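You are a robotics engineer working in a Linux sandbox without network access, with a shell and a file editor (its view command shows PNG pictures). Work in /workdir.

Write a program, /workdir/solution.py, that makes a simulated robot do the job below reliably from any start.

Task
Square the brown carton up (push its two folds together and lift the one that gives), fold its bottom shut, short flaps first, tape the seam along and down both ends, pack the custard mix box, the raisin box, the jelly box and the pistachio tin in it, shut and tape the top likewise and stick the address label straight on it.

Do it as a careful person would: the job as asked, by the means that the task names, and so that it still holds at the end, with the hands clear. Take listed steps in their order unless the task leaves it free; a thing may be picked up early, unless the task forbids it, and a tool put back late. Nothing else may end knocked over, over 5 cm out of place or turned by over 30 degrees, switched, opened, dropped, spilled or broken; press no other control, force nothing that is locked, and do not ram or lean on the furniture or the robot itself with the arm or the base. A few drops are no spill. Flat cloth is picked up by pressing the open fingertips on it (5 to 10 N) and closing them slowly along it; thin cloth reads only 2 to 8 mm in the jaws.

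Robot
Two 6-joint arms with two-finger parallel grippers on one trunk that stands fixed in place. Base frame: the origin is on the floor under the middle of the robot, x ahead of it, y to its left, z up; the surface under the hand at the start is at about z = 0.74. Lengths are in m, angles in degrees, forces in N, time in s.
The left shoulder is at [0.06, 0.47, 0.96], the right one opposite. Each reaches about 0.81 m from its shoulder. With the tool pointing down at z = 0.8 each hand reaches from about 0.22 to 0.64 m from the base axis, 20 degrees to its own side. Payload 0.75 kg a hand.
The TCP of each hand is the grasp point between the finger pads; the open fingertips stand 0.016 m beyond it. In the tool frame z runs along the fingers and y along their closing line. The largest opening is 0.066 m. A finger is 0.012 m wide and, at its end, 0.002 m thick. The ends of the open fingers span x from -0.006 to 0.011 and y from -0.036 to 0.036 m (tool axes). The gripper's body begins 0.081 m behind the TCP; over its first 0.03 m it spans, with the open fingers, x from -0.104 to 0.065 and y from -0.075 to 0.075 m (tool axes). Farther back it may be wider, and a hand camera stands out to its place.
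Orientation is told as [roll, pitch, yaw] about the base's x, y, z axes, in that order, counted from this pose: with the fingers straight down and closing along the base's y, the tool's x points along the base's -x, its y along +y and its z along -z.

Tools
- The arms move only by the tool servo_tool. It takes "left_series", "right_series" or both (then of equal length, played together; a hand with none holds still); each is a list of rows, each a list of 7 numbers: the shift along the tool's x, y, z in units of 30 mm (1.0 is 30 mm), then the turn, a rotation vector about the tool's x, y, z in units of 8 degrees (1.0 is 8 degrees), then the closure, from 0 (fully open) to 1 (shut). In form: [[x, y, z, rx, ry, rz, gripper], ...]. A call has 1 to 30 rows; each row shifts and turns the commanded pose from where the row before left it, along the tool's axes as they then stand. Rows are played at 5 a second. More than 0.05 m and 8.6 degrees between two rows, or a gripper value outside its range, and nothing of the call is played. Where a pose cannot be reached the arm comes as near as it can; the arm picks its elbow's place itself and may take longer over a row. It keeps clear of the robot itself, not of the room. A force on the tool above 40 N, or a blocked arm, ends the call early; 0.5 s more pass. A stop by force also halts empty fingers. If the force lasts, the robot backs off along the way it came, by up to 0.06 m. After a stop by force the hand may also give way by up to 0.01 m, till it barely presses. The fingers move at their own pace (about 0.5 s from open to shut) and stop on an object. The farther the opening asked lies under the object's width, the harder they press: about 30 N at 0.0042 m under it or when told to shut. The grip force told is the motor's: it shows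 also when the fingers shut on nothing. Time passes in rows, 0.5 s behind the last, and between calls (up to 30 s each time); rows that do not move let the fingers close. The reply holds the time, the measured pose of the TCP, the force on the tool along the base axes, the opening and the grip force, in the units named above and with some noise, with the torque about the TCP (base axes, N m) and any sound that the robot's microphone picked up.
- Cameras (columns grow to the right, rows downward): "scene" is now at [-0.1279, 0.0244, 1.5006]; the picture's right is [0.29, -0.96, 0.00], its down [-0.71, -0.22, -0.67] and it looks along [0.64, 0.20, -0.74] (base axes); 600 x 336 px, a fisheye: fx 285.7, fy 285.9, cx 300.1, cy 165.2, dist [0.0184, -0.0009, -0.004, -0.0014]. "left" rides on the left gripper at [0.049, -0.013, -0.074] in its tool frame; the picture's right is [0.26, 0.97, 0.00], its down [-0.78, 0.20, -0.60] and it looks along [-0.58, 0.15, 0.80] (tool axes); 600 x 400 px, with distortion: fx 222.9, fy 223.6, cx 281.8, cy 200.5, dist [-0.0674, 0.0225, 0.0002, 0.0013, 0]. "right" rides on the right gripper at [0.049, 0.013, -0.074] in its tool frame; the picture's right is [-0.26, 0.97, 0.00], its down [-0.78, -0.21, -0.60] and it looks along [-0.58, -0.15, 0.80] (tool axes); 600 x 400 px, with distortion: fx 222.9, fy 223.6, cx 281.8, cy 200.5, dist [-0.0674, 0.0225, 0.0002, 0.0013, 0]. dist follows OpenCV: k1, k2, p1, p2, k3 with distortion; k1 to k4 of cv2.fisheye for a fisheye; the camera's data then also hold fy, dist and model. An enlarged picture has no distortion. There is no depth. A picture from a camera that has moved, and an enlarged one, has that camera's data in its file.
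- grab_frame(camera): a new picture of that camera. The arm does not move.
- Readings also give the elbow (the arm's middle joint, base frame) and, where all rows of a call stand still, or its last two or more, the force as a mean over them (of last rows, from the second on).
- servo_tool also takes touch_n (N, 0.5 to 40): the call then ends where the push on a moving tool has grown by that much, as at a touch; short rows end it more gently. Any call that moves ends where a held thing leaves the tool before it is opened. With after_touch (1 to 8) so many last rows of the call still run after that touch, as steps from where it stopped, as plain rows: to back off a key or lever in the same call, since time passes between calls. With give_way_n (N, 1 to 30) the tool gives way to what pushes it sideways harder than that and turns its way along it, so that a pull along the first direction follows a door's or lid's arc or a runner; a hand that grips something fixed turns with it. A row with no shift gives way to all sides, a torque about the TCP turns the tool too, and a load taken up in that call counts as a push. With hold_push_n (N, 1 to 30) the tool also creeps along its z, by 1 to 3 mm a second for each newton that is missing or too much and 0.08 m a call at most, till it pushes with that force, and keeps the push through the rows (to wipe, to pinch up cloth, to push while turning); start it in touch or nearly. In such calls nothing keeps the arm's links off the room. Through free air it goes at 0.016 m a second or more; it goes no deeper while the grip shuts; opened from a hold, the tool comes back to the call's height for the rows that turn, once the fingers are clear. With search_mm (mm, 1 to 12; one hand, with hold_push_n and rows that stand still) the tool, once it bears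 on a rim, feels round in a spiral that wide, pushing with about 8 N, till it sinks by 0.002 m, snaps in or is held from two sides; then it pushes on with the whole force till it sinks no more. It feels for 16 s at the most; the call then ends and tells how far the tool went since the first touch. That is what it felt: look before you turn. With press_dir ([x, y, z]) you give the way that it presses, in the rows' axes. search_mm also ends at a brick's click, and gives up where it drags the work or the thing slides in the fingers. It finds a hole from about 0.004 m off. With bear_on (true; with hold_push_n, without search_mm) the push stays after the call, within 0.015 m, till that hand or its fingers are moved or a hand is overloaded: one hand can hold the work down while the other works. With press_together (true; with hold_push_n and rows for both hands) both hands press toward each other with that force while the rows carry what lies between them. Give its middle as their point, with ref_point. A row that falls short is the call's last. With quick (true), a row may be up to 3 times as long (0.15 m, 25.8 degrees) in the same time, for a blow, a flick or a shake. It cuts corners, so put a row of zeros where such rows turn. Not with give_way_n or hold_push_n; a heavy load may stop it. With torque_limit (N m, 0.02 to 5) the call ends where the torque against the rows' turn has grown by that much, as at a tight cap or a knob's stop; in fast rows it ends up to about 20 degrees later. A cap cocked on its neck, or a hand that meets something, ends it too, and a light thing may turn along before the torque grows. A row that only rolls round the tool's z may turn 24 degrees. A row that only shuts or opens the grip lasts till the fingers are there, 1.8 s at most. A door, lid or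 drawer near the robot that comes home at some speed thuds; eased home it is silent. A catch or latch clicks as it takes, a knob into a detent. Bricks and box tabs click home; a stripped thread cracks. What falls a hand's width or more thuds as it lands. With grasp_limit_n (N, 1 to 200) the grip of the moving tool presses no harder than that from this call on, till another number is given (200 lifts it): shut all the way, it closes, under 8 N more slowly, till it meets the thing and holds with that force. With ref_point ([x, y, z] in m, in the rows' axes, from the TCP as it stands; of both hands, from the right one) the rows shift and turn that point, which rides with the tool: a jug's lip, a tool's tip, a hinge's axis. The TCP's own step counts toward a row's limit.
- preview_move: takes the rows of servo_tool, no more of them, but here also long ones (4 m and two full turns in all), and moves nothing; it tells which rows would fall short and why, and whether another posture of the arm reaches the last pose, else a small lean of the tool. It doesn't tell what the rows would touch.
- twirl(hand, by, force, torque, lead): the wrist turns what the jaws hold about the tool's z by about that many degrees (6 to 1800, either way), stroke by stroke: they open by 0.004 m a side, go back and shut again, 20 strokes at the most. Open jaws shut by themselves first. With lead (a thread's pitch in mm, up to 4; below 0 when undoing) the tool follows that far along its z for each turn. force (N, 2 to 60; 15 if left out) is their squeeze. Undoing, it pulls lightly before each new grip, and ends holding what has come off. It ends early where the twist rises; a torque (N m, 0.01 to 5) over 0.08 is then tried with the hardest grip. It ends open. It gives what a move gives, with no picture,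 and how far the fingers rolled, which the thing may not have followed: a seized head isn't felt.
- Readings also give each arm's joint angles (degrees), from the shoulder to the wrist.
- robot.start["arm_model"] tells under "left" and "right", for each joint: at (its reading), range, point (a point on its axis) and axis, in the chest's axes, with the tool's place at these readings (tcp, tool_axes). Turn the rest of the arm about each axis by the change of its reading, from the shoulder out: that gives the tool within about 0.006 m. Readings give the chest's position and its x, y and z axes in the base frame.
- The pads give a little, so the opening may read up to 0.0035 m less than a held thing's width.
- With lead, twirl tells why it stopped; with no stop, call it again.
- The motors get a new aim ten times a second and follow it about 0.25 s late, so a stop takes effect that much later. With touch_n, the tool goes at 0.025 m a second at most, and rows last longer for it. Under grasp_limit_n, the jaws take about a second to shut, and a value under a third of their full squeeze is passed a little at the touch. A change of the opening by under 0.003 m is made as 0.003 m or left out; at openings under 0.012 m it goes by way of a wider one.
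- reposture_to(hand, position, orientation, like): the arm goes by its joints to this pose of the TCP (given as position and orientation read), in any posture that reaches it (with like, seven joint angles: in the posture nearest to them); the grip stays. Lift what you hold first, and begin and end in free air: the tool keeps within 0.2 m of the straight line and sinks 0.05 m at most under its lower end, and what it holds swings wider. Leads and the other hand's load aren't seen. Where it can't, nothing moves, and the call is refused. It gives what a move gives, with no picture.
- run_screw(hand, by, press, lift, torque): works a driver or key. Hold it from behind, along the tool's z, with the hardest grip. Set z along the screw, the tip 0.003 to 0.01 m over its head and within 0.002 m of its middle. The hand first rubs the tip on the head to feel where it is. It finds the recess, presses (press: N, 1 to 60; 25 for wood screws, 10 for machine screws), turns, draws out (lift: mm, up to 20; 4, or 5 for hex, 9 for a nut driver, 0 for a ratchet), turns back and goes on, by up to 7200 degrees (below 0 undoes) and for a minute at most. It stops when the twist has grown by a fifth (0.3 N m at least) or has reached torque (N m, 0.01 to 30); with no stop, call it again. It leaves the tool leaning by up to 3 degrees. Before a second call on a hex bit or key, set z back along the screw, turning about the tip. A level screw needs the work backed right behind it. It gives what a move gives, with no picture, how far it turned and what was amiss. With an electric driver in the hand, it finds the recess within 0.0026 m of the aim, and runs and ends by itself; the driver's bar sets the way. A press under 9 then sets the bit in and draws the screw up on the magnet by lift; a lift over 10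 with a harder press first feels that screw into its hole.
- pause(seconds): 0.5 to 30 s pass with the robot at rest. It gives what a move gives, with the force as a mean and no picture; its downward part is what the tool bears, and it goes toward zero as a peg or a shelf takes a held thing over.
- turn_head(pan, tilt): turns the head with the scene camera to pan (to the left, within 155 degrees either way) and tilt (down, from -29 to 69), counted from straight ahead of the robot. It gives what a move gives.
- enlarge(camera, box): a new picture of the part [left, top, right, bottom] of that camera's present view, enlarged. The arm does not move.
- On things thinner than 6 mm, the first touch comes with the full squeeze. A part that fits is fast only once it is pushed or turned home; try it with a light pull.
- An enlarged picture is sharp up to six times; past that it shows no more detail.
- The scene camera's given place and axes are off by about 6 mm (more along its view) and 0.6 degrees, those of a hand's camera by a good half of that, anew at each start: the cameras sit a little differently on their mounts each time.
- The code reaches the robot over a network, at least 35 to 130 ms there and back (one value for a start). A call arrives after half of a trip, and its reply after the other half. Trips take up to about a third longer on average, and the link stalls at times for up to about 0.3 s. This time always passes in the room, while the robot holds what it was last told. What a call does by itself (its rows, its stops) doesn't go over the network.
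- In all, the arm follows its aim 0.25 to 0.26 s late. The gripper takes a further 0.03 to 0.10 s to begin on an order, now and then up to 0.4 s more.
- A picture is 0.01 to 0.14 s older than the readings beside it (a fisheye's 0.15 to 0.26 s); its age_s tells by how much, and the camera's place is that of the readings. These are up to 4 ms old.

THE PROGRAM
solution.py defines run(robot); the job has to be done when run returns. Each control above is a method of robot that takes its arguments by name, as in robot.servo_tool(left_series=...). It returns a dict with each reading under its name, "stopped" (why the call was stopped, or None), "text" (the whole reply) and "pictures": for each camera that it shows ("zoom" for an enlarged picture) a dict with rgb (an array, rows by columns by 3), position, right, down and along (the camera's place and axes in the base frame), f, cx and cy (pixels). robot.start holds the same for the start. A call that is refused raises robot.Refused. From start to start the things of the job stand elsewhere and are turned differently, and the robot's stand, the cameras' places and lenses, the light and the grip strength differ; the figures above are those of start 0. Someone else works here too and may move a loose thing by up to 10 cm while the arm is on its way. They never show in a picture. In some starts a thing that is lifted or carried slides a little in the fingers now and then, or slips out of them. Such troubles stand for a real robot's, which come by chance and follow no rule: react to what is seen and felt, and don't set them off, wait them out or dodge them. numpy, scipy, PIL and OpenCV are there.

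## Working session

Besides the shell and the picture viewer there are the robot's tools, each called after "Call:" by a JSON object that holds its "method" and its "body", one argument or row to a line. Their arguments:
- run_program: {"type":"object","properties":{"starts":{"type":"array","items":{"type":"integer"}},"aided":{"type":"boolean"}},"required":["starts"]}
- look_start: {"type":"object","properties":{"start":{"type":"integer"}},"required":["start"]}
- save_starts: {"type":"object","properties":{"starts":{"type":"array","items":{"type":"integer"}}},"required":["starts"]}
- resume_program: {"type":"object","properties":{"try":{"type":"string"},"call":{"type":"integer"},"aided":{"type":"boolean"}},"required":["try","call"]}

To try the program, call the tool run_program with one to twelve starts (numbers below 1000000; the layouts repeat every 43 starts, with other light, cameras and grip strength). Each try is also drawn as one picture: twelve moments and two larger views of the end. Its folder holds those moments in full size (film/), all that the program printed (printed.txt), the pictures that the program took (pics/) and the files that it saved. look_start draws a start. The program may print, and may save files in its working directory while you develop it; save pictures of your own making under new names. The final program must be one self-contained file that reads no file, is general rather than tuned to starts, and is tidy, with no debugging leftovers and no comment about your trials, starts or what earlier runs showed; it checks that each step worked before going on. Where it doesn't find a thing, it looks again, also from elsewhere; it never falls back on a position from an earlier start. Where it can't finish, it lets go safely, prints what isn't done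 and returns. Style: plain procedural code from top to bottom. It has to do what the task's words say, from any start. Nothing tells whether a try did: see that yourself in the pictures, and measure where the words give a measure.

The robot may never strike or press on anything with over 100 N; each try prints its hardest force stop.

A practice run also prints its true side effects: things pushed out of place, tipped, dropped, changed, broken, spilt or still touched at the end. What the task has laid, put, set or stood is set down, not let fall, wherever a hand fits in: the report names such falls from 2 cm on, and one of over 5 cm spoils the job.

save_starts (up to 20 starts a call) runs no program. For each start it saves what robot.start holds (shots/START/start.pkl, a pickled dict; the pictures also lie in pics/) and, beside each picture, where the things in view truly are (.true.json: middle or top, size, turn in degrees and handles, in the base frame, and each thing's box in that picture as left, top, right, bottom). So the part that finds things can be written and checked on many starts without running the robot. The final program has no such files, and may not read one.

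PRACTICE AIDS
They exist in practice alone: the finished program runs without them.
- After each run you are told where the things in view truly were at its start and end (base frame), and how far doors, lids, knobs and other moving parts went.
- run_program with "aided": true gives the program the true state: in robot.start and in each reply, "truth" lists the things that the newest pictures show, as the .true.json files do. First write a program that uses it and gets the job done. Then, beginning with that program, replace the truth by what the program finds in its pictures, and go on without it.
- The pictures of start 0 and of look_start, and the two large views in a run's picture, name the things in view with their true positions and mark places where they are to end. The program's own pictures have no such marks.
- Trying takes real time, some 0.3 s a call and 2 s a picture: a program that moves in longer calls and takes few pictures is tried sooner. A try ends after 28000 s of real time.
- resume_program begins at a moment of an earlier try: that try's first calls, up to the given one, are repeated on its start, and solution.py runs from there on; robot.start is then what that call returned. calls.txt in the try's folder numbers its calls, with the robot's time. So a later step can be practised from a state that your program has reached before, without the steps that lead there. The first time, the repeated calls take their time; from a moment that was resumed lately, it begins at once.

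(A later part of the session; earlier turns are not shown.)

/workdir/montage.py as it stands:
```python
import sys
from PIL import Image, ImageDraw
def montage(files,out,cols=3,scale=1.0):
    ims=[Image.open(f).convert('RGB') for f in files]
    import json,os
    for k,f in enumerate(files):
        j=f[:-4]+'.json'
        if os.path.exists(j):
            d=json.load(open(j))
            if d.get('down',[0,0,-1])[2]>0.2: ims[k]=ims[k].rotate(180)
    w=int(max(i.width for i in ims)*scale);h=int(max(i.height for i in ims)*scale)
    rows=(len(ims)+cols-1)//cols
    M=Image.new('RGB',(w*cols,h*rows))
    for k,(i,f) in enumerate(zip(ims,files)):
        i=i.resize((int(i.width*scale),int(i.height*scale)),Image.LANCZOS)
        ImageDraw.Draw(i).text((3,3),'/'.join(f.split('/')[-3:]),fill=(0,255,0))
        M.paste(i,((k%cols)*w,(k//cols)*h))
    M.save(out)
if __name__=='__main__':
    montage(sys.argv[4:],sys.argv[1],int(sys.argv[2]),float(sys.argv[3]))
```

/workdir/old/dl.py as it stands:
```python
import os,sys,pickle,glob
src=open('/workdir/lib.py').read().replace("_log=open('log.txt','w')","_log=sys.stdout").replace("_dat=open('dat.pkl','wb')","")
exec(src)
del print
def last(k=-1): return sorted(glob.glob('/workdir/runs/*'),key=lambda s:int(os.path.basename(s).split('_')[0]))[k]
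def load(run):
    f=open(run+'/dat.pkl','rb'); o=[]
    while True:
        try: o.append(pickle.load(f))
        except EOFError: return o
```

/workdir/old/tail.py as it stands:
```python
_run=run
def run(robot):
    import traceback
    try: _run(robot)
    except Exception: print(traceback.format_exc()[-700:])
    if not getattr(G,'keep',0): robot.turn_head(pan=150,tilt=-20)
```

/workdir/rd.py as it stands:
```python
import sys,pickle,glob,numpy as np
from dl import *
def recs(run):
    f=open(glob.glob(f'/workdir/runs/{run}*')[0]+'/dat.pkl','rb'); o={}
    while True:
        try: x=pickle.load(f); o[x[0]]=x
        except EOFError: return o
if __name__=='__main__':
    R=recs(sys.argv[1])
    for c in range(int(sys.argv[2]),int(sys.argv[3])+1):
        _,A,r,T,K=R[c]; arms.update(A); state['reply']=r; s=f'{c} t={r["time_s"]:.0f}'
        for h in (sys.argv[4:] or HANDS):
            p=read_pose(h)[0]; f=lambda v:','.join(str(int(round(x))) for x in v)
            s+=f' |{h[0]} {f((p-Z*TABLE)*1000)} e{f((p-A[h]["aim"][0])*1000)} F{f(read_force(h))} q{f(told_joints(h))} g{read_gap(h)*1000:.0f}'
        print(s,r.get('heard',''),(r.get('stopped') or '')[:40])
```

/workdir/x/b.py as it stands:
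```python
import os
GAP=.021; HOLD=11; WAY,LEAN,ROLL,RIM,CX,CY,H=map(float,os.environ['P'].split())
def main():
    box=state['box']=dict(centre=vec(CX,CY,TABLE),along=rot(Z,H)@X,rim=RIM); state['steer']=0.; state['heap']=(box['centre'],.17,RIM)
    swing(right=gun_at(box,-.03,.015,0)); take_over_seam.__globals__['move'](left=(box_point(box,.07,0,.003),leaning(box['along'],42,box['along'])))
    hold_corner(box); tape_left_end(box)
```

```bash
cd /workdir && ls runs | tail -20; for n in 0 14; do echo == $n; cut -c1-200 runs/078_start$n/log.txt | grep -v '^\[' | head -60; done
```

```text
070_start19
071_start19
072_start19
073_start19
074_start19
075_start19
076_start19
077_start14
077_start17
077_start18
077_start4
077_start8
078_start0
078_start10
078_start14
078_start15
078_start17
078_start18
078_start3
078_start7
== 0
== stage 0 at [0] t=0.0
  lies [0.3 0.3] 0.99 69
  lies [-0.   0.2] 0.89 32
  lies [0.6 0.3] 1.0 51
  lies [0.3 0.2] 1.0 55
  lies [-0.  -0.2] 0.69 194
  lies [0.1 0.1] 0.76 98
CAL 0.8225511695906432 {'left': array([-0.989 ,  0.0343, -0.4358,  2.2229,  2.0772, -0.5523]), 'right': array([ 0.5387, -0.1512,  0.5041, -0.5504, -0.6531, -0.7629])} {'left': array([-0.0018,  0.0037,
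== stage 1 at [52] t=106.6
ink [0.0311 0.0076]
flat [ 0.3387 -0.2032 86.4084] 0.009832925795870695 goal [ 0.39 -0.21 93.  ] 0.018482041812156846
  lies [0.3 1.9] 0.82 127
ink [0.031  0.0073]
flat [ 0.3415 -0.1871 87.5677] -0.005864175220675227 goal [ 0.39 -0.21 93.  ] 0.018482041812156846
  lies [0.2 1.8] 0.82 128
ink [0.0313 0.0073]
flat [ 0.3451 -0.1635 87.5916] -0.016076929657162335 goal [ 0.39 -0.21 93.  ] 0.018482041812156846
  lies [0.  1.3] 0.79 155
ink [0.0314 0.0073]
flat [ 0.3503 -0.1469 86.3118] -0.013091694572875595 goal [ 0.39 -0.21 93.  ] 0.018482041812156846
  lies [0.  0.7] 0.81 170
ink [0.0316 0.0075]
flat [ 0.3524 -0.136  89.5565] -0.020084958385884866 goal [ 0.39 -0.21 93.  ] 0.018482041812156846
  lies [-0.  -0.3] 0.86 177
ink [0.0314 0.0074]
flat [ 0.3584 -0.1268 88.8824] -0.030166364397402945 goal [ 0.39 -0.21 93.  ] 0.018482041812156846
  lies [ 0. -0.] 0.87 176
ink [0.0313 0.0075]
flat [ 0.3575 -0.1153 88.8438] -0.04171499739433121 goal [ 0.39 -0.21 93.  ] 0.018482041812156846
  lies [-0.  -0.1] 0.85 186
Traceback (most recent call last):
  File "solution.py", line 1684, in run
    wake_up(robot); restore(); main()
                               ~~~~^^
  File "solution.py", line 1679, in main
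    def main(): stages()
                ~~~~~~^^
  File "solution.py", line 1677, in stages
    print(f'== stage {i} at [{CALL[0]}] t={state["reply"]["time_s"]}'); f()
                                                                        ~^^
  File "solution.py", line 1512, in open_carton
    place = state['places']['carton'] = lay_ready()
                                        ~~~~~~~~~^^
  File "solution.py", line 894, in lay_ready
    raise RuntimeError('the flat carton cannot be brought into place')
RuntimeError: the flat carton cannot be brought into place

== 14
== stage 0 at [0] t=0.0
  lies [0.1 0.1] 0.9 73
  lies [0. 0.] 0.84 27
  lies [0.1 0.1] 1.0 101
  lies [0.3 1.1] 0.78 80
  lies [-0.7 -0.2] 0.6 214
  lies [ 0.1 -0. ] 0.67 94
CAL 0.7262598560164553 {'left': array([-0.6076,  0.7995, -0.7784, -0.6768,  1.5641,  1.3827]), 'right': array([-1.451 , -0.5851,  0.1828,  4.9419,  0.1935,  2.714 ])} {'left': array([-0.0011, -0.0014,
== stage 1 at [50] t=101.5
ink [0.0075 0.0278]
flat [  0.4177   0.0039 186.9113] 0.051580853646463504 goal [ 0.39 -0.12 81.  ] 0.01823171667411172
  lies [-0.1 -0.7] 0.71 158
ink [0.0308 0.0079]
flat [  0.3907  -0.1221 131.2971] 0.032644225865406384 goal [ 0.39 -0.12 81.  ] 0.01823171667411172
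  lies [0.1 0. ] 0.84 139
ink [0.0322 0.008 ]
flat [  0.3692  -0.0697 122.6369] 0.026942913712424577 goal [ 0.39 -0.12 81.  ] 0.01823171667411172
  lies [ 0.3 -0. ] 0.85 140
ink [0.0314 0.0081]
flat [  0.3764  -0.041  130.5347] -0.0033177444938870815 goal [ 0.39 -0.12 81.  ] 0.01823171667411172
  lies [ 0.2 -0.1] 0.88 144
ink [0.0321 0.0081]
flat [  0.3678  -0.0569 123.812 ] 0.01256579626924939 goal [ 0.39 -0.12 81.  ] 0.01823171667411172
  lies [ 0.2 -0. ] 0.87 142
ink [0.034  0.0084]
flat [  0.3775  -0.0272 107.7684] -0.0164659626992249 goal [ 0.39 -0.12 81.  ] 0.01823171667411172
  lies [-0.4  1.8] 0.76 131
ink [0.0347 0.0083]
flat [ 0.4015 -0.045  90.8881] -0.006982591533428728 goal [ 0.39 -0.12 81.  ] 0.01823171667411172
  lies [0.1 1.9] 0.71 158
Traceback (most recent call last):
  File "solution.py", line 1684, in run
    wake_up(robot); restore(); main()
                               ~~~~^^
  File "solution.py", line 1679, in main
    def main(): stages()
                ~~~~~~^^
  File "solution.py", line 1677, in stages
    print(f'== stage {i} at [{CALL[0]}] t={state["reply"]["time_s"]}'); f()
                                                                        ~^^
  File "solution.py", line 1512, in open_carton
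    place = state['places']['carton'] = lay_ready()
                                        ~~~~~~~~~^^
  File "solution.py", line 894, in lay_ready
    raise RuntimeError('the flat carton cannot be brought into place')
RuntimeError: the flat carton cannot be brought into place
```

```bash
cd /workdir && cat tail.py dl.py; sed -n 1,400p runs/078_start0/log.txt | grep '^\[' | sed -n 1,30p | cut -c1-200; python3 rd.py 078_start0 52 75
```

```text
def run(robot):
    robot=Spy(robot)
    try:
        wake_up(robot); restore(); main()
    except Exception: print(traceback.format_exc()[-800:])
    dump()
    if not state.get('keep'): robot.r.turn_head(pan=150,tilt=-20)
import sys; sys.path.insert(0,'/workdir')
import b as B, pickle, glob, json, os
exec(B.sources())
np.set_printoptions(precision=4, suppress=True, linewidth=200)
def loadf(path):
    f=open(path,'rb'); o=[]
    while True:
        try: o.append(pickle.load(f))
        except EOFError: return o
[4] seen 1 scene 321,107 [94.3] 0.87 69
[6] seen 2 scene 317,234 [0.] 0.88 28
[8] seen 3 scene 428,227 [-1.2] 0.91 50
[10] seen 4 scene 433,106 [93.7] 0.98 56
[12] seen 5 scene 347,-202 [85.8] 0.70 170
[14] seen 6 scene 495,-561 [-3.5] 0.66 84
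[54] seen 7 scene 339,-203 [86.4] 0.71 171
[63] carry 0.0 [0.336, -0.273, 0.751] -94.0 |l 335,-34,7 e-15,-13,4 F-4,7,2 |r 328,-379,7 e1,5,2 F-3,-1,1
[64] carry 1.0 [0.339, -0.271, 0.751] -92.0 |l 368,-42,8 e-12,-14,5 F-3,4,1 |r 396,-381,7 e-4,10,2 F-4,-2,1
[69] seen 8 scene 342,-187 [87.6] 0.72 169
[79] carry 0.0 [0.34, -0.253, 0.751] -93.0 |l 337,-21,7 e-13,-16,4 F-4,5,1 |r 332,-360,6 e-2,9,1 F-2,-1,2
[80] carry 1.0 [0.341, -0.252, 0.751] -93.0 |l 370,-45,7 e-10,-17,4 F-6,8,2 |r 396,-377,6 e-3,15,1 F-4,-1,1
[85] seen 9 scene 345,-164 [87.6] 0.75 188
[94] carry 0.0 [0.343, -0.231, 0.751] -93.0 |l 347,8,6 e-6,-11,3 F-3,4,2 |r 337,-338,7 e0,8,2 F-3,-1,2
[95] carry 1.0 [0.345, -0.236, 0.751] -94.0 |l 369,-44,8 e-12,-16,5 F-5,9,1 |r 398,-380,5 e-2,12,0 F-3,-1,2
[100] seen 10 scene 350,-146 [86.4] 0.76 203
[109] carry 0.0 [0.347, -0.216, 0.751] -93.0 |l 351,20,8 e-10,-15,5 F-3,5,1 |r 339,-323,8 e0,6,3 F-3,-3,1
[110] carry 1.0 [0.349, -0.219, 0.751] -92.0 |l 372,-42,8 e-9,-14,5 F-4,9,2 |r 398,-379,6 e-2,13,1 F-5,-1,1
[115] seen 11 scene 352,-136 [89.5] 0.86 230
[124] carry 0.0 [0.354, -0.204, 0.751] -91.0 |l 345,33,7 e-9,-13,4 F-4,4,2 |r 349,-310,6 e-2,8,1 F-3,-2,1
[125] carry 1.0 [0.355, -0.219, 0.751] -92.0 |l 371,-42,8 e-9,-14,5 F-5,9,1 |r 397,-378,5 e-2,13,0 F-3,-1,1
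[130] seen 12 scene 359,-127 [88.9] 0.86 233
[140] carry 0.0 [0.357, -0.194, 0.751] -92.0 |l 354,40,9 e-8,-15,6 F-2,3,1 |r 355,-301,7 e0,8,2 F-2,-4,0
[141] carry 1.0 [0.358, -0.194, 0.751] -92.0 |l 372,-43,9 e-8,-15,6 F-5,9,0 |r 398,-377,6 e-1,15,1 F-3,-2,2
[146] seen 13 scene 357,-115 [88.9] 0.87 234
[156] carry 0.0 [0.358, -0.181, 0.751] -92.0 |l 351,52,8 e-10,-15,5 F-3,2,2 |r 352,-287,7 e-1,10,2 F-3,-5,2
[157] carry 1.0 [0.354, -0.208, 0.751] -95.0 |l 370,-42,8 e-10,-14,5 F-4,9,2 |r 397,-377,4 e-2,15,-1 F-3,-1,2
52 t=107 |l 323,494,266 e-2,-2,4 F0,1,0 q-7,-17,115,1,81,-8 g66 |r 297,-638,255 e-3,1,-3 F4,-3,1 q-36,-12,112,1,80,-36 g66  
53 t=107 |l 323,494,266 e-2,-2,4 F0,1,0 q-7,-17,115,1,81,-8 g66 |r 297,-638,255 e-3,1,-3 F4,-3,1 q-36,-12,112,1,80,-36 g66  
54 t=107 |l 323,494,266 e-2,-2,4 F0,1,0 q-7,-17,115,1,81,-8 g66 |r 297,-638,255 e-3,1,-3 F4,-3,1 q-36,-12,112,1,80,-36 g66  
55 t=107 |l 323,494,266 e-2,-2,4 F0,1,0 q-7,-17,115,1,81,-8 g66 |r 297,-638,255 e-3,1,-3 F4,-3,1 q-36,-12,112,1,80,-36 g66  
56 t=107 |l 323,494,266 e-2,-2,4 F0,1,0 q-7,-17,115,1,81,-8 g66 |r 297,-638,255 e-3,1,-3 F4,-3,1 q-36,-12,112,1,80,-36 g66  
57 t=133 |l 351,-12,118 e0,-2,-5 F-4,8,0 q60,50,47,-3,82,56 g0 |r 328,-394,125 e2,3,0 F1,0,2 q15,-4,131,0,53,20 g0  
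58 t=135 |l 351,-5,26 e0,4,-2 F0,0,2 q60,54,58,-2,67,56 g0 |r 329,-394,32 e2,3,2 F1,1,2 q15,12,136,0,32,20 g0  
59 t=136 |l 350,-9,27 e-1,1,-1 F-5,7,1 q60,54,56,-2,68,56 g0 |r 326,-396,30 e0,1,0 F0,1,1 q15,12,136,1,32,20 g0  
60 t=136 |l 350,-9,27 e-1,1,-1 F-5,7,1 q60,54,56,-2,68,56 g0 |r 326,-396,30 e0,1,0 F0,1,1 q15,12,136,1,32,20 g0  
61 t=136 |l 350,-9,27 e-1,1,-1 F-5,7,1 q60,54,56,-2,68,56 g0 |r 326,-396,30 e0,1,0 F0,1,1 q15,12,136,1,32,20 g0  
62 t=138 |l 350,-8,4 e-1,1,1 F0,-1,1 q60,56,57,-2,65,56 g0 |r 326,-397,4 e-1,0,-1 F1,0,3 q15,17,137,1,26,19 g0  
63 t=139 |l 335,-34,7 e-15,-13,4 F-4,7,2 q62,59,51,-2,67,57 g0 |r 328,-379,7 e1,5,2 F-3,-1,1 q18,17,135,1,27,22 g0  
64 t=142 |l 368,-42,8 e-12,-14,5 F-3,4,1 q60,62,44,-2,68,61 g0 |r 396,-381,7 e-4,10,2 F-4,-2,1 q14,24,121,1,35,11 g0  
65 t=143 |l 381,-17,5 e1,-1,2 F4,-6,-1 q58,62,46,-2,69,60 g0 |r 398,-405,6 e-2,-1,1 F4,0,-4 q10,24,121,0,35,9 g0  
66 t=145 |l 381,-17,140 e1,-1,-3 F-1,0,-3 q58,56,32,-2,90,60 g0 |r 397,-407,146 e-3,-3,1 F0,1,-2 q10,5,115,0,61,9 g0  
67 t=150 |l 321,497,259 e-9,-3,-1 F4,0,2 q-6,-18,118,-1,77,-6 g0 |r 297,-640,257 e-3,0,-3 F1,-1,-3 q-36,-12,111,1,81,-35 g0  
68 t=150 |l 321,497,259 e-9,-3,-1 F4,0,2 q-6,-18,118,-1,77,-6 g0 |r 297,-640,257 e-3,0,-3 F1,-1,-3 q-36,-12,111,1,81,-35 g0  
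69 t=150 |l 321,497,259 e-9,-3,-1 F4,0,2 q-6,-18,118,-1,77,-6 g0 |r 297,-640,257 e-3,0,-3 F1,-1,-3 q-36,-12,111,1,81,-35 g0  
70 t=150 |l 321,497,259 e-9,-3,-1 F4,0,2 q-6,-18,118,-1,77,-6 g0 |r 297,-640,257 e-3,0,-3 F1,-1,-3 q-36,-12,111,1,81,-35 g0  
71 t=150 |l 321,497,259 e-9,-3,-1 F4,0,2 q-6,-18,118,-1,77,-6 g0 |r 297,-640,257 e-3,0,-3 F1,-1,-3 q-36,-12,111,1,81,-35 g0  
72 t=155 |l 346,7,114 e-4,0,-9 F-3,5,0 q60,45,57,-4,78,57 g0 |r 334,-379,124 e1,2,-1 F0,0,2 q18,-2,129,0,53,22 g0  
73 t=157 |l 354,11,29 e4,4,1 F1,-2,2 q58,50,63,-3,64,56 g0 |r 335,-379,30 e2,2,0 F1,0,2 q18,14,133,1,33,21 g0  
74 t=158 |l 350,8,28 e0,1,0 F-5,6,2 q59,51,63,-2,65,56 g0 |r 335,-380,30 e2,1,0 F1,1,-3 q18,13,134,1,33,21 g0  
75 t=159 |l 350,8,28 e0,1,0 F-3,6,1 q59,51,63,-2,65,56 g0 |r 333,-382,31 e0,-2,1 F3,2,-3 q17,13,134,0,33,21 g0  
```

```bash
cd /workdir && ls runs/078_start0 runs/078_start0/film | head -50; python3 rd.py 077_start18 52 80 | cut -c1-220
```

```text
runs/078_start0:
calls.txt
dat.pkl
film
film.png
log.txt
pics
printed.txt
seen_01.jpg
seen_02.jpg
seen_03.jpg
seen_04.jpg
seen_05.jpg
seen_06.jpg
seen_07.jpg
seen_08.jpg
seen_09.jpg
seen_10.jpg
seen_11.jpg
seen_12.jpg
seen_13.jpg
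solution.py

runs/078_start0/film:
00_0s.png
01_8s.png
02_31s.png
03_81s.png
04_107s.png
05_145s.png
06_159s.png
07_194s.png
08_216s.png
09_246s.png
10_261s.png
11_286s.png
52 t=92 |l 325,497,258 e-11,-1,-4 F1,-1,0 q-7,-18,118,1,79,-8 g66 |r 296,-641,255 e-4,2,-5 F4,-2,1 q-36,-12,112,1,80,-36 g66  
53 t=110 |l 370,63,116 e-2,3,-6 F-4,6,0 q53,38,70,-2,75,40 g0 |r 297,-318,127 e1,3,5 F1,0,1 q33,-4,131,0,53,40 g0  
54 t=112 |l 375,59,28 e3,-1,1 F0,-1,3 q53,45,74,-1,62,40 g0 |r 297,-318,29 e1,3,2 F0,1,2 q33,13,136,0,32,41 g0  
55 t=113 |l 372,62,25 e0,2,-2 F5,-6,-2 q53,45,75,-1,62,39 g0 |r 296,-321,26 e0,0,-1 F0,1,1 q32,13,136,0,32,40 g0  
56 t=114 |l 373,61,26 e0,1,-1 F4,-5,-3 q53,45,75,-1,61,40 g0 |r 296,-321,26 e0,0,-1 F0,0,2 q32,13,136,0,32,40 g0  
57 t=114 |l 373,61,26 e0,1,-1 F4,-5,-3 q53,45,75,-1,61,40 g0 |r 296,-321,26 e0,0,-1 F0,0,2 q32,13,136,0,32,40 g0  
58 t=114 |l 373,61,26 e0,1,-1 F4,-5,-3 q53,45,75,-1,61,40 g0 |r 296,-321,26 e0,0,-1 F0,0,2 q32,13,136,0,32,40 g0  
59 t=116 |l 374,61,6 e2,1,4 F2,0,2 q53,47,76,-1,58,40 g0 |r 296,-321,1 e0,0,-1 F0,0,10 q32,18,136,0,27,40 g0  
60 t=117 |l 363,43,5 e-7,-5,3 F-2,8,2 q55,48,73,-1,60,40 g0 |r 297,-320,1 e-2,-11,-1 F-12,-22,24 q33,19,135,0,28,43 g0  
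61 t=118 |l 364,43,4 e0,0,0 F1,-2,1 q55,49,72,-1,60,41 g0 |r 298,-321,1 e0,0,0 F0,0,3 q32,19,134,0,30,42 g0  stopped in row 2 (right hand): the force
62 t=120 |l 367,50,1 e0,0,0 F0,0,0 q54,49,73,0,60,41 g0 |r 299,-321,1 e0,0,0 F-1,1,9 q33,20,132,-1,33,40 g0  stopped in row 5 (right hand): the force
63 t=122 |l 361,48,141 e-6,-2,1 F0,-1,-3 q54,36,67,0,78,40 g0 |r 297,-324,143 e-2,-3,2 F1,1,-4 q33,-3,126,-2,61,41 g0  
64 t=126 |l 327,500,259 e-3,0,-1 F4,1,2 q-7,-17,116,0,81,-10 g0 |r 297,-645,253 e-3,-5,-7 F0,0,-3 q-37,-10,111,1,81,-39 g0  
65 t=126 |l 327,500,259 e-3,0,-1 F4,1,2 q-7,-17,116,0,81,-10 g0 |r 297,-645,253 e-3,-5,-7 F0,0,-3 q-37,-10,111,1,81,-39 g0  
66 t=126 |l 327,500,259 e-3,0,-1 F4,1,2 q-7,-17,116,0,81,-10 g0 |r 297,-645,253 e-3,-5,-7 F0,0,-3 q-37,-10,111,1,81,-39 g0  
67 t=126 |l 327,500,259 e-3,0,-1 F4,1,2 q-7,-17,116,0,81,-10 g0 |r 297,-645,253 e-3,-5,-7 F0,0,-3 q-37,-10,111,1,81,-39 g0  
68 t=126 |l 327,500,259 e-3,0,-1 F4,1,2 q-7,-17,116,0,81,-10 g0 |r 297,-645,253 e-3,-5,-7 F0,0,-3 q-37,-10,111,1,81,-39 g0  
69 t=131 |l 368,50,124 e-4,-3,2 F-5,6,0 q54,38,68,-2,75,41 g0 |r 297,-322,127 e1,5,5 F1,0,3 q33,-4,131,-1,53,41 g0  
70 t=133 |l 371,54,27 e-1,0,0 F1,0,1 q53,46,73,-1,62,40 g0 |r 296,-327,25 e0,0,-2 F1,1,2 q31,13,137,1,31,39 g0  
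71 t=134 |l 371,54,27 e-1,0,0 F1,-1,2 q53,46,73,-1,62,40 g0 |r 296,-328,26 e0,-1,-1 F3,2,-3 q31,13,137,0,31,39 g0  
72 t=134 |l 371,54,27 e-1,0,0 F1,-1,2 q53,46,73,-1,62,40 g0 |r 296,-328,26 e0,-1,-1 F3,2,-3 q31,13,137,0,31,39 g0  
73 t=134 |l 371,54,27 e-1,0,0 F1,-1,2 q53,46,73,-1,62,40 g0 |r 296,-328,26 e0,-1,-1 F3,2,-3 q31,13,137,0,31,39 g0  
74 t=136 |l 370,55,0 e-2,2,-2 F-3,4,2 q53,49,73,-1,60,40 g0 |r 297,-328,3 e0,-1,1 F0,0,3 q31,17,137,0,26,40 g0  
75 t=137 |l 370,44,2 e0,2,0 F-5,16,7 q54,50,70,-1,62,40 g0 |r 300,-318,2 e1,-3,0 F-6,-12,5 q33,18,135,0,28,42 g0  
76 t=142 |l 424,77,3 e-3,-4,1 F-7,13,7 q47,52,67,-1,63,48 g0 |r 449,-291,3 e2,-8,1 F-5,-13,6 q25,35,101,0,45,20 g0  
77 t=143 |l 423,86,0 e-4,-7,-2 F4,-7,-1 q47,50,71,0,60,47 g0 |r 447,-296,1 e0,-2,-1 F4,2,-3 q24,34,102,0,44,18 g0  
78 t=145 |l 426,94,135 e-1,2,-7 F0,-1,-3 q46,39,64,-1,79,47 g0 |r 448,-297,140 e0,-2,-2 F-1,1,-4 q24,19,96,0,66,19 g0  
79 t=149 |l 330,501,262 e0,1,2 F4,0,1 q-7,-16,116,0,81,-9 g0 |r 296,-639,259 e-4,1,-1 F4,-3,1 q-36,-12,112,1,81,-39 g0  
80 t=149 |l 330,501,262 e0,1,2 F4,0,1 q-7,-16,116,0,81,-9 g0 |r 296,-639,259 e-4,1,-1 F4,-3,1 q-36,-12,112,1,81,-39 g0  
```

```bash
cd /workdir && grep -v '^  lies' runs/078_start15/log.txt | cut -c1-200 | sed -n 8,30p; python3 rd.py 078_start15 68 84 | cut -c1-230
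```

```text
CAL 0.8303511141120864 {'left': array([ 0.3349,  0.1934,  0.1099, -3.051 ,  0.9388,  2.2816]), 'right': array([ 0.1126, -0.0617, -0.3362,  0.5577, -0.1663,  3.4315])} {'left': array([-0.001 ,  0.0016,
== stage 1 at [51] t=97.3
[53] seen 7 scene 391,-235 [113.9] 0.79 223
ink [0.0273 0.0074]
flat [  0.3912  -0.2348 113.927 ] 0.01646488411093902 goal [ 0.37 -0.24 85.  ] 0.019300308929438237
[62] carry 0.0 [0.419, -0.308, 0.751] -67.0 |l 319,-68,4 e1,0,1 F-9,20,5 |r 466,-405,6 e1,-4,1 F7,-9,-2
[63] carry 0.5 [0.39, -0.317, 0.751] -80.0 |l 346,-61,4 e-4,-3,1 F2,-2,2 |r 413,-423,6 e3,-6,1 F7,-9,-2
[64] carry 1.0 [0.362, -0.317, 0.751] -95.0 |l 387,-58,5 e2,1,2 F-6,19,6 |r 356,-424,6 e2,-2,1 F3,-10,-2
[69] seen 8 scene 369,-238 [85.9] 0.77 209
ink [0.0302 0.0076]
flat [ 0.3686 -0.2382 85.9881] 0.02063737680920208 goal [ 0.37 -0.24 85.  ] 0.019300308929438237
STOP 84 stopped in row 4 (left hand): the force on the tool passed its limit at 40 N (the readings are from after the 
  move(left_at(foot + along * 0.002 + Z * 0.002, left_tilt), right_at(fold, right_tilt), speed=0.008,
    ~~~~^^^^^^^^^^^^^^^^^^^^^^^^^^^^^^^^^^^^^^^^^^^^^^^^^^^^^^^^^^^^^^^^^^^^^^^^^^^^^^^^^^^^^^^^^^^^^^^
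         push={'left': -along * force, 'right': unit(foot - fold) * force}, free=False)
         ^^^^^^^^^^^^^^^^^^^^^^^^^^^^^^^^^^^^^^^^^^^^^^^^^^^^^^^^^^^^^^^^^^^^^^^^^^^^^^
  File "solution.py", line 261, in move
    return play({hand: path[1:] + path[-1:] * wait for hand, path in paths.items()}, **options)
  File "solution.py", line 236, in play
    raise RuntimeError(f"a move was {reply['stopped']}")
RuntimeError: a move was stopped in row 4 (left hand): the force on the tool passed its limit at 40 N (the readings are from after the stop); the commanded pose is now the measured one

68 t=142 |l 329,498,263 e-1,-2,3 F5,1,2 q-7,-17,116,4,79,-10 g0 |r 297,-640,256 e-3,0,-4 F1,1,-3 q-36,-11,112,0,80,-39 g0  
69 t=142 |l 329,498,263 e-1,-2,3 F5,1,2 q-7,-17,116,4,79,-10 g0 |r 297,-640,256 e-3,0,-4 F1,1,-3 q-36,-11,112,0,80,-39 g0  
70 t=142 |l 329,498,263 e-1,-2,3 F5,1,2 q-7,-17,116,4,79,-10 g0 |r 297,-640,256 e-3,0,-4 F1,1,-3 q-36,-11,112,0,80,-39 g0  
71 t=142 |l 329,498,263 e-1,-2,3 F5,1,2 q-7,-17,116,4,79,-10 g0 |r 297,-640,256 e-3,0,-4 F1,1,-3 q-36,-11,112,0,80,-39 g0  
72 t=148 |l 376,-52,148 e-6,-5,-2 F-6,7,-1 q54,44,55,18,64,43 g0 |r 356,-428,151 e1,1,1 F1,-1,2 q-16,2,128,38,65,-37 g0  
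73 t=150 |l 384,-45,22 e2,2,2 F1,-1,2 q53,53,63,22,48,36 g0 |r 359,-427,21 e3,3,1 F-2,0,3 q-16,24,132,52,46,-60 g0  
74 t=150 |l 384,-45,22 e2,2,2 F1,-1,2 q53,53,63,22,48,36 g0 |r 359,-427,21 e3,3,1 F-2,0,3 q-16,24,132,52,46,-60 g0  
75 t=150 |l 384,-45,22 e2,2,2 F1,-1,2 q53,53,63,22,48,36 g0 |r 359,-427,21 e3,3,1 F-2,0,3 q-16,24,132,52,46,-60 g0  
76 t=152 |l 383,-46,2 e0,1,0 F-4,6,4 q53,55,62,23,46,35 g0 |r 355,-427,9 e0,2,1 F-3,0,2 q-16,26,132,52,45,-62 g0  
77 t=154 |l 381,-56,2 e0,0,0 F-4,9,2 q54,57,59,22,48,37 g0 |r 358,-419,10 e2,-2,2 F3,-6,-4 q-14,26,133,55,44,-62 g0  
78 t=155 |l 385,-57,3 e3,-1,1 F-2,22,1 q53,57,59,22,47,36 g0 |r 358,-419,11 e2,-1,3 F1,-19,0 q-14,26,133,55,44,-62 g0  
79 t=156 |l 385,-57,3 e3,0,1 F-5,24,3 q53,57,59,22,47,36 g0 |r 358,-417,33 e2,-1,3 F2,-18,-2 q-14,21,133,52,46,-57 g0  
80 t=158 |l 385,-58,3 e4,-1,1 F-4,18,0 q53,57,59,22,47,36 g0 |r 356,-410,59 e0,-2,2 F2,-13,-1 q-13,16,134,49,49,-51 g0  
81 t=159 |l 388,-67,3 e7,2,1 F-4,18,2 q54,59,54,21,49,38 g0 |r 356,-409,83 e-1,2,2 F-1,-7,0 q-15,14,133,50,56,-52 g0  
82 t=161 |l 386,-89,3 e7,2,1 F-5,15,2 q55,64,44,19,54,42 g0 |r 355,-406,113 e-2,2,1 F0,-5,-1 q-17,11,132,50,62,-52 g0  
83 t=162 |l 385,-111,3 e8,2,1 F2,4,5 q55,64,46,28,46,35 g0 |r 355,-399,135 e-3,0,-1 F-1,-2,-1 q-18,9,132,52,68,-51 g0  
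84 t=164 |l 381,-125,3 e0,0,0 F0,-1,2 q54,63,52,41,38,23 g0 |r 357,-393,147 e0,0,0 F-1,-2,2 q-17,7,131,53,68,-49 g0  stopped in row 4 (left hand): the force 
```

View /workdir/runs/078_start15/film.png

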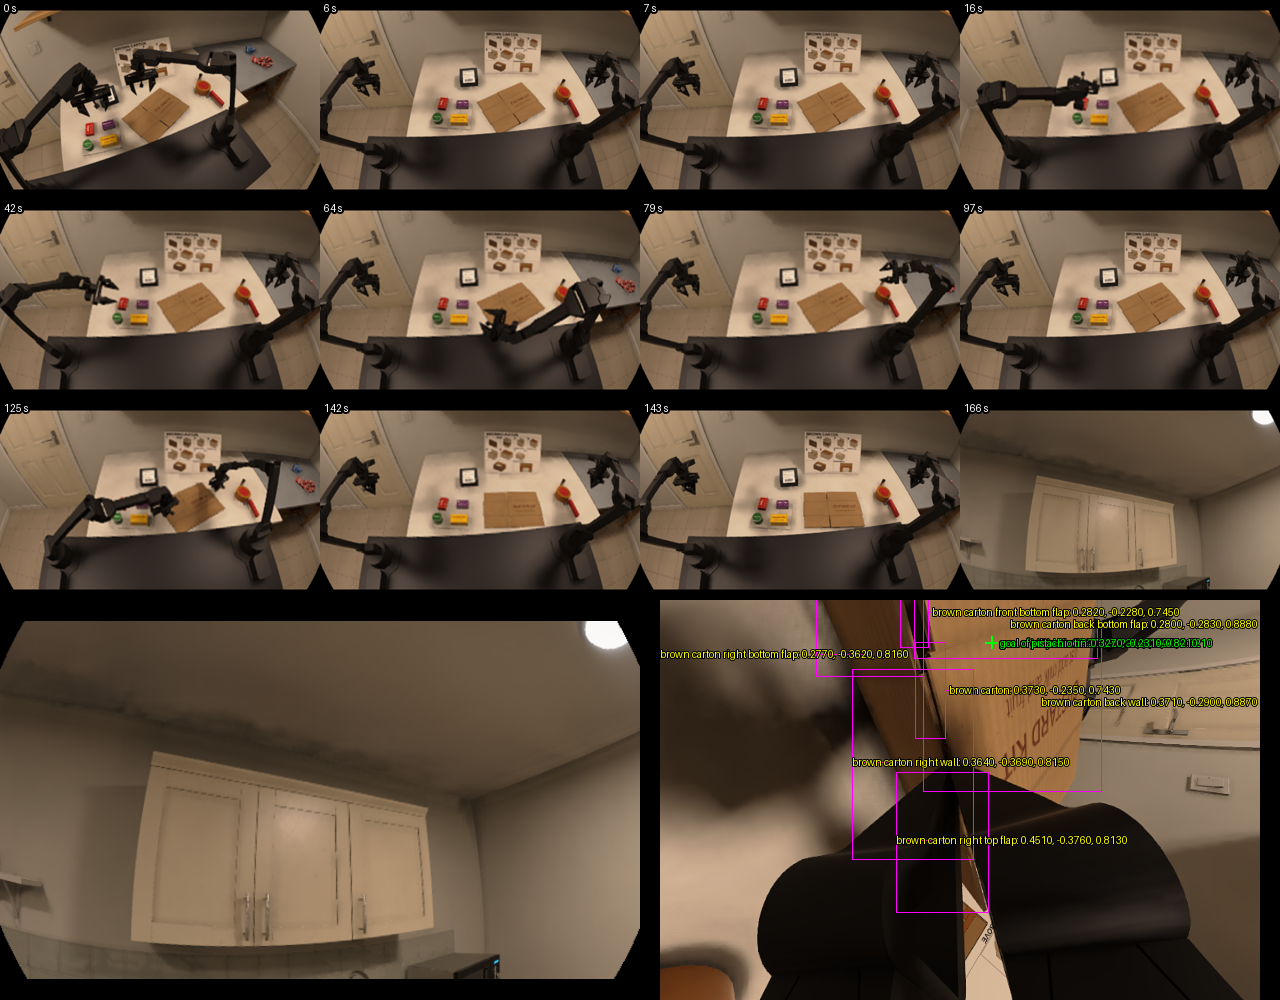

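```bash
cd /workdir && sed -n '/stage 3/,$p' runs/078_start3/log.txt | grep -v '^  lies' | cut -c1-170 | sed -n 20,70p
```

```text
[137] l=90 r=90 f=90 b=90 w=90.0 c=382,-209,916 -59 |r 386,-219,185 e1,-5,2 F4,0,29
[145] seen 11 scene 381,-212 [121.6  -1.2] 0.80 152
[147] seen 12 right 452,-599 [19.9] 0.78 95
[152] gun 0.0219 |l 342,-152,192 e-2,-1,8 F-3,5,26 |r 420,-626,10 e0,2,0 F0,0,6
[159] seen 13 scene 100,46664 [0.3 0.  0.  0. ] 0.53 100
[159] seen 14 right 100,46664 [0.3 0.  0.  0. ] 0.53 100
[159] hang true=-211,7,29 dR=1,0,1 c=381,-211
[162] -0.122 -0.046  -122,0,-47 L342,-152,932 true=-121,-6,-51 dR=-1,-1,1 c=381,-211
[163] -0.122 -0.046 rip -120,-1,-46 L342,-152,932 true=-120,-2,-52 dR=0,0,2 c=381,-211
[164] -0.122 -0.025 rip -117,-2,-27 L342,-152,932 true=-121,-6,-36 dR=-1,0,3 c=381,-211
[165] -0.122 0 rip -116,-1,-1 L342,-152,932 true=-120,-5,-10 dR=-1,0,3 c=381,-211
[166] -0.118 0.016 rip -97,4,23 L342,-152,932 true=-102,2,14 dR=0,0,3 c=381,-211
[167] -0.112 0.028  -105,-2,28 L342,-152,932 true=-111,-4,20 dR=1,0,3 c=381,-211
[168] -0.1 0.026  -97,1,27 L342,-152,932 true=-104,5,20 dR=4,1,3 c=381,-211
[169] -0.1 0.015  -106,-2,17 L342,-152,932 true=-103,-6,14 dR=-1,0,0 c=381,-211
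[170] -0.07 0.015 rip -66,-3,16 L342,-152,932 true=-64,-1,14 dR=4,0,0 c=381,-211
[171] -0.03 0.015 rip -25,-2,16 L342,-152,932 true=-22,-4,14 dR=1,0,-1 c=381,-211
[176] 0.02 0.015 rip, rip, rip 19,2,17 L401,-131,934 true=18,-4,15 dR=0,-1,0 c=381,-211
[177] 0.06 0.015 rip, rip 61,0,13 L401,-131,934 true=55,-6,14 dR=0,-1,2 c=381,-211
[178] 0.085 0.015 rip 89,1,11 L401,-132,934 true=81,-4,15 dR=1,-1,3 c=381,-211
[179] 0.108 0.012 rip 121,0,1 L401,-132,934 true=122,-5,-2 dR=0,-1,0 c=381,-211
[180] 0.124 -0.004  134,1,-13 L401,-132,934 true=135,-4,-16 dR=1,-1,0 c=381,-211
[181] 0.126 -0.012  132,1,-16 L401,-132,934 true=131,-5,-18 dR=0,-1,0 c=381,-211
[182] 0.122 -0.012 rip 111,4,-13 L401,-132,934 true=121,-2,-26 dR=-1,0,-4 c=382,-211
[183] 0.122 -0.05 rip 108,0,-46 L401,-132,934 true=122,-5,-63 dR=0,0,-6 c=382,-211
[184] 0.122 -0.041999999999999996  105,-1,-41 L401,-132,934 true=121,-6,-55 dR=-1,0,-6 c=382,-211
[185] 0.122 -0.041999999999999996  107,-1,-41 L401,-132,934 true=124,-5,-53 dR=0,0,-6 c=382,-211
[186] 0.122 -0.041999999999999996  112,-1,-38 L401,-132,934 true=131,-7,-47 dR=-1,0,-6 c=382,-211
[187] 0.122 -0.041999999999999996  116,0,-35 L401,-132,934 true=135,-6,-40 dR=0,0,-5 c=382,-211
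Traceback (most recent call last):
  File "solution.py", line 1684, in run
    wake_up(robot); restore(); main()
                               ~~~~^^
  File "solution.py", line 1679, in main
    def main(): stages()
                ~~~~~~^^
  File "solution.py", line 1677, in stages
    print(f'== stage {i} at [{CALL[0]}] t={state["reply"]["time_s"]}'); f()
                                                                        ~^^
  File "solution.py", line 1546, in seal
    tape_left_end(box)
    ~~~~~~~~~~~~~^^^^^
  File "solution.py", line 1301, in tape_left_end
    raise RuntimeError('the tape is not cut')
RuntimeError: the tape is not cut
```

```bash
cd /workdir && sed -n '/stage 3/,/stage 4/p' runs/078_start10/log.txt | grep -v '^  lies' | cut -c1-170 | sed -n 20,70p;  sed -n '/stage 6/,$p' runs/078_start10/log.txt | grep -v '^  lies' | cut -c1-170 | sed -n 20,32p; echo; sed -n '/stage 3/,$p' runs/078_start18/log.txt | grep -v '^  lies' | cut -c1-170 | sed -n 20,32p
```

```text
[141] l=90 r=90 f=90 b=90 w=89.6 c=378,-211,916 -59 |r 382,-217,183 e0,-4,0 F3,-1,26
[149] seen 11 scene 378,-213 [121.1  -1.8] 0.77 125
[152] seen 12 right 472,-489 [10.4] 0.81 86
[157] gun 0.022 |l 339,-149,189 e-3,0,5 F-2,3,23 |r 435,-511,9 e-1,2,-1 F1,0,5
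[165] seen 13 scene 680,47149 [ 0.3  0.  -0.   0. ] 0.57 89
[165] seen 14 right 680,47149 [ 0.3  0.  -0.   0. ] 0.57 89
[165] hang true=-210,2,28 dR=0,0,1 c=377,-212
[169] -0.122 -0.046 rip -124,0,-44 L339,-149,929 true=-121,-5,-46 dR=0,0,1 c=377,-212
[170] -0.122 -0.046  -122,-1,-43 L339,-149,929 true=-122,-3,-47 dR=0,0,1 c=377,-212
[171] -0.122 -0.025 rip -119,-3,-23 L339,-149,929 true=-121,-10,-30 dR=-1,-1,2 c=377,-212
[172] -0.122 0 rip -119,-2,1 L339,-149,929 true=-122,-5,-6 dR=0,0,3 c=377,-212
[173] -0.118 0.016 rip -99,3,24 L339,-149,929 true=-99,-3,19 dR=0,0,2 c=377,-212
[174] -0.112 0.028  -107,1,33 L339,-149,929 true=-108,-1,30 dR=1,0,2 c=377,-213
[175] -0.1 0.026  -100,1,32 L340,-149,929 true=-101,-16,29 dR=-10,-2,1 c=377,-213
[176] -0.1 0.015  -107,-4,16 L340,-149,929 true=-103,-8,15 dR=0,0,0 c=377,-213
[177] -0.07 0.015 rip -69,-4,16 L340,-149,929 true=-64,-14,14 dR=-5,-1,0 c=377,-213
[178] -0.03 0.015 rip -25,-1,16 L340,-149,929 true=-21,-2,15 dR=2,0,0 c=377,-213
[183] 0.02 0.015 rip, rip, rip 27,1,17 L399,-132,932 true=31,-4,15 dR=-1,0,0 c=377,-212
[184] 0.06 0.015 rip, rip, rip 69,4,17 L399,-132,932 true=72,-3,14 dR=0,-1,0 c=377,-212
[185] 0.085 0.015 rip 94,3,17 L399,-132,932 true=95,-5,14 dR=0,-1,0 c=377,-212
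[186] 0.108 0.012  124,1,7 L399,-132,932 true=125,-7,4 dR=0,-1,0 c=377,-212
[187] 0.124 -0.004  136,3,-4 L399,-132,932 true=137,-7,-7 dR=-1,-1,0 c=377,-212
[188] 0.126 -0.012  136,2,-7 L399,-132,932 true=137,-7,-11 dR=0,-1,0 c=377,-212
[189] 0.122 -0.012 rip 114,2,-4 L399,-132,932 true=121,-2,-15 dR=0,-1,-3 c=377,-213
[190] 0.122 -0.05 rip, rip 113,1,-37 L399,-132,932 true=120,-1,-47 dR=0,0,-3 c=377,-213
[191] 0.122 -0.041999999999999996  110,1,-33 L399,-132,932 true=121,-1,-42 dR=0,0,-4 c=377,-213
[192] 0.122 -0.041999999999999996  112,0,-33 L399,-132,932 true=124,-3,-41 dR=0,0,-3 c=377,-213
[193] 0.122 -0.041999999999999996 snap 115,0,-32 L399,-132,932 true=129,-4,-38 dR=-1,-1,-4 c=377,-213
[194] 0.145 -0.032  155,-2,-23 L399,-132,932 true=166,-6,-32 dR=0,-1,-3 c=377,-213
[207] seen 15 scene 379,-214 [121.3  -1.1] 0.79 162
[207] sealed l=90 r=90 f=90 b=90 w=89.6 c=377,-213,916 -59 |l 328,497,262 e-2,-3,2 F4,0,1 |r 297,-643,261 e-3,-3,1 F2,0,-2
== stage 4 at [207] t=456.9
[441] l=90 r=90 f=90 b=90 w=89.6 c=369,-220,748 -56 |r 369,-227,109 e-5,-1,-3 F0,1,19
[449] seen 35 scene 366,-216 [122.8   1. ] 0.77 103
[452] seen 36 right 477,-485 [11.] 0.88 111
[458] gun 0.0217 |l 330,-162,116 e-1,1,3 F-2,3,23 |r 444,-509,11 e2,0,1 F2,0,6
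[466] seen 37 scene 986,16033 [ 2.4 -0.   0.   0. ] 0.23 37
[466] seen 38 right 986,16033 [ 2.4 -0.   0.   0. ] 0.23 37
Traceback (most recent call last):
  File "solution.py", line 1684, in run
    wake_up(robot); restore(); main()
                               ~~~~^^
  File "solution.py", line 1679, in main
    def main(): stages()
                ~~~~~~^^

[135] l=90 r=90 f=90 b=90 w=89.9 c=375,-207,916 -58 |r 382,-214,184 e1,-2,1 F4,-2,29
[143] seen 11 scene 376,-209 [121.3  -1.9] 0.83 146
[146] seen 12 right 360,-496 [15.3] 0.78 98
[152] gun 0.0218 |l 339,-148,189 e-2,1,5 F0,-2,23 |r 330,-519,10 e3,4,0 F1,1,3
[159] seen 13 scene 509,23267 [0.2 0.  0.  0. ] 0.22 48
[159] seen 14 right 509,23267 [0.2 0.  0.  0. ] 0.22 48
Traceback (most recent call last):
  File "solution.py", line 1684, in run
    wake_up(robot); restore(); main()
                               ~~~~^^
  File "solution.py", line 1679, in main
    def main(): stages()
                ~~~~~~^^
```

```bash
cd /workdir && python3 montage.py v/m.png 3 0.8 runs/078_start10/seen_13.jpg runs/078_start10/seen_37.jpg runs/078_start18/seen_13.jpg runs/078_start10/seen_14.jpg runs/078_start10/seen_38.jpg runs/078_start18/seen_14.jpg; python3 rd.py 078_start18 150 159 right;  python3 rd.py 078_start10 456 466 right; python3 rd.py 078_start10 156 165 right
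```

```text
150 t=305 |r 326,-522,61 e-1,0,1 F3,0,-2 q-12,4,140,4,34,147 g66  
151 t=308 |r 330,-520,11 e4,2,1 F1,-1,2 q-12,14,140,6,23,145 g66  
152 t=309 |r 330,-519,10 e3,4,0 F1,1,3 q-12,14,140,7,22,144 g22  
153 t=311 |r 324,-523,30 e-3,0,0 F1,0,-8 q-12,10,140,4,28,145 g22  
154 t=313 |r 321,-530,209 e-5,-7,-1 F1,0,-6 q-13,-16,126,1,68,149 g22  
155 t=315 |r 377,-476,298 e-3,-6,-2 F-4,-1,-6 q-1,-10,102,1,85,161 g22  
156 t=322 |r 549,-458,362 e0,1,-8 F-4,2,-6 q-15,11,76,42,78,-45 g22  
157 t=322 |r 549,-458,362 e0,1,-8 F-4,2,-6 q-15,11,76,42,78,-45 g22  
158 t=322 |r 549,-458,362 e0,1,-8 F-4,2,-6 q-15,11,76,42,78,-45 g22  
159 t=322 |r 549,-458,362 e0,1,-8 F-4,2,-6 q-15,11,76,42,78,-45 g22  
456 t=981 |r 441,-509,60 e0,0,0 F4,0,-2 q-7,19,115,3,44,162 g66  
457 t=984 |r 443,-509,12 e2,0,2 F1,0,2 q-7,26,115,3,36,162 g66  
458 t=986 |r 444,-509,11 e2,0,1 F2,0,6 q-7,26,115,3,36,162 g22  
459 t=987 |r 437,-510,26 e-4,0,-4 F1,0,-8 q-7,24,116,2,39,162 g22  
460 t=990 |r 438,-517,209 e-4,-8,-1 F1,0,-7 q-8,4,103,1,71,164 g22  
461 t=992 |r 379,-473,304 e-1,-3,4 F1,1,-7 q-1,-11,102,1,86,170 g22  
462 t=998 |r 545,-459,293 e165,11,-7 F-5,2,-4 q-16,12,88,45,71,-52 g22  
463 t=999 |r 545,-459,294 e-1,2,-6 F-5,2,-6 q-16,12,88,45,72,-52 g22  
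464 t=999 |r 545,-459,294 e-1,2,-6 F-5,2,-6 q-16,12,88,45,72,-52 g22  
465 t=999 |r 545,-459,294 e-1,2,-6 F-5,2,-6 q-16,12,88,45,72,-52 g22  
466 t=999 |r 545,-459,294 e-1,2,-6 F-5,2,-6 q-16,12,88,45,72,-52 g22  
156 t=343 |r 436,-511,10 e0,2,0 F1,0,1 q-7,26,117,4,35,162 g66  
157 t=344 |r 435,-511,9 e-1,2,-1 F1,0,5 q-8,26,117,4,35,162 g22  
158 t=346 |r 432,-513,26 e-4,0,-4 F1,1,-8 q-8,23,117,2,38,162 g22  
159 t=348 |r 432,-520,208 e-4,-7,-2 F1,-1,-7 q-8,4,104,1,71,164 g22  
160 t=350 |r 377,-476,302 e-3,-6,2 F1,0,-7 q-2,-11,102,1,86,171 g22  
161 t=356 |r 550,-462,364 e170,8,64 F-6,2,-6 q-16,11,75,42,80,-41 g22  
162 t=357 |r 551,-462,365 e-1,1,-6 F-5,0,-6 q-16,11,75,42,80,-41 g22  
163 t=357 |r 551,-462,365 e-1,1,-6 F-5,0,-6 q-16,11,75,42,80,-41 g22  
164 t=357 |r 551,-462,365 e-1,1,-6 F-5,0,-6 q-16,11,75,42,80,-41 g22  
165 t=357 |r 551,-462,365 e-1,1,-6 F-5,0,-6 q-16,11,75,42,80,-41 g22  
```

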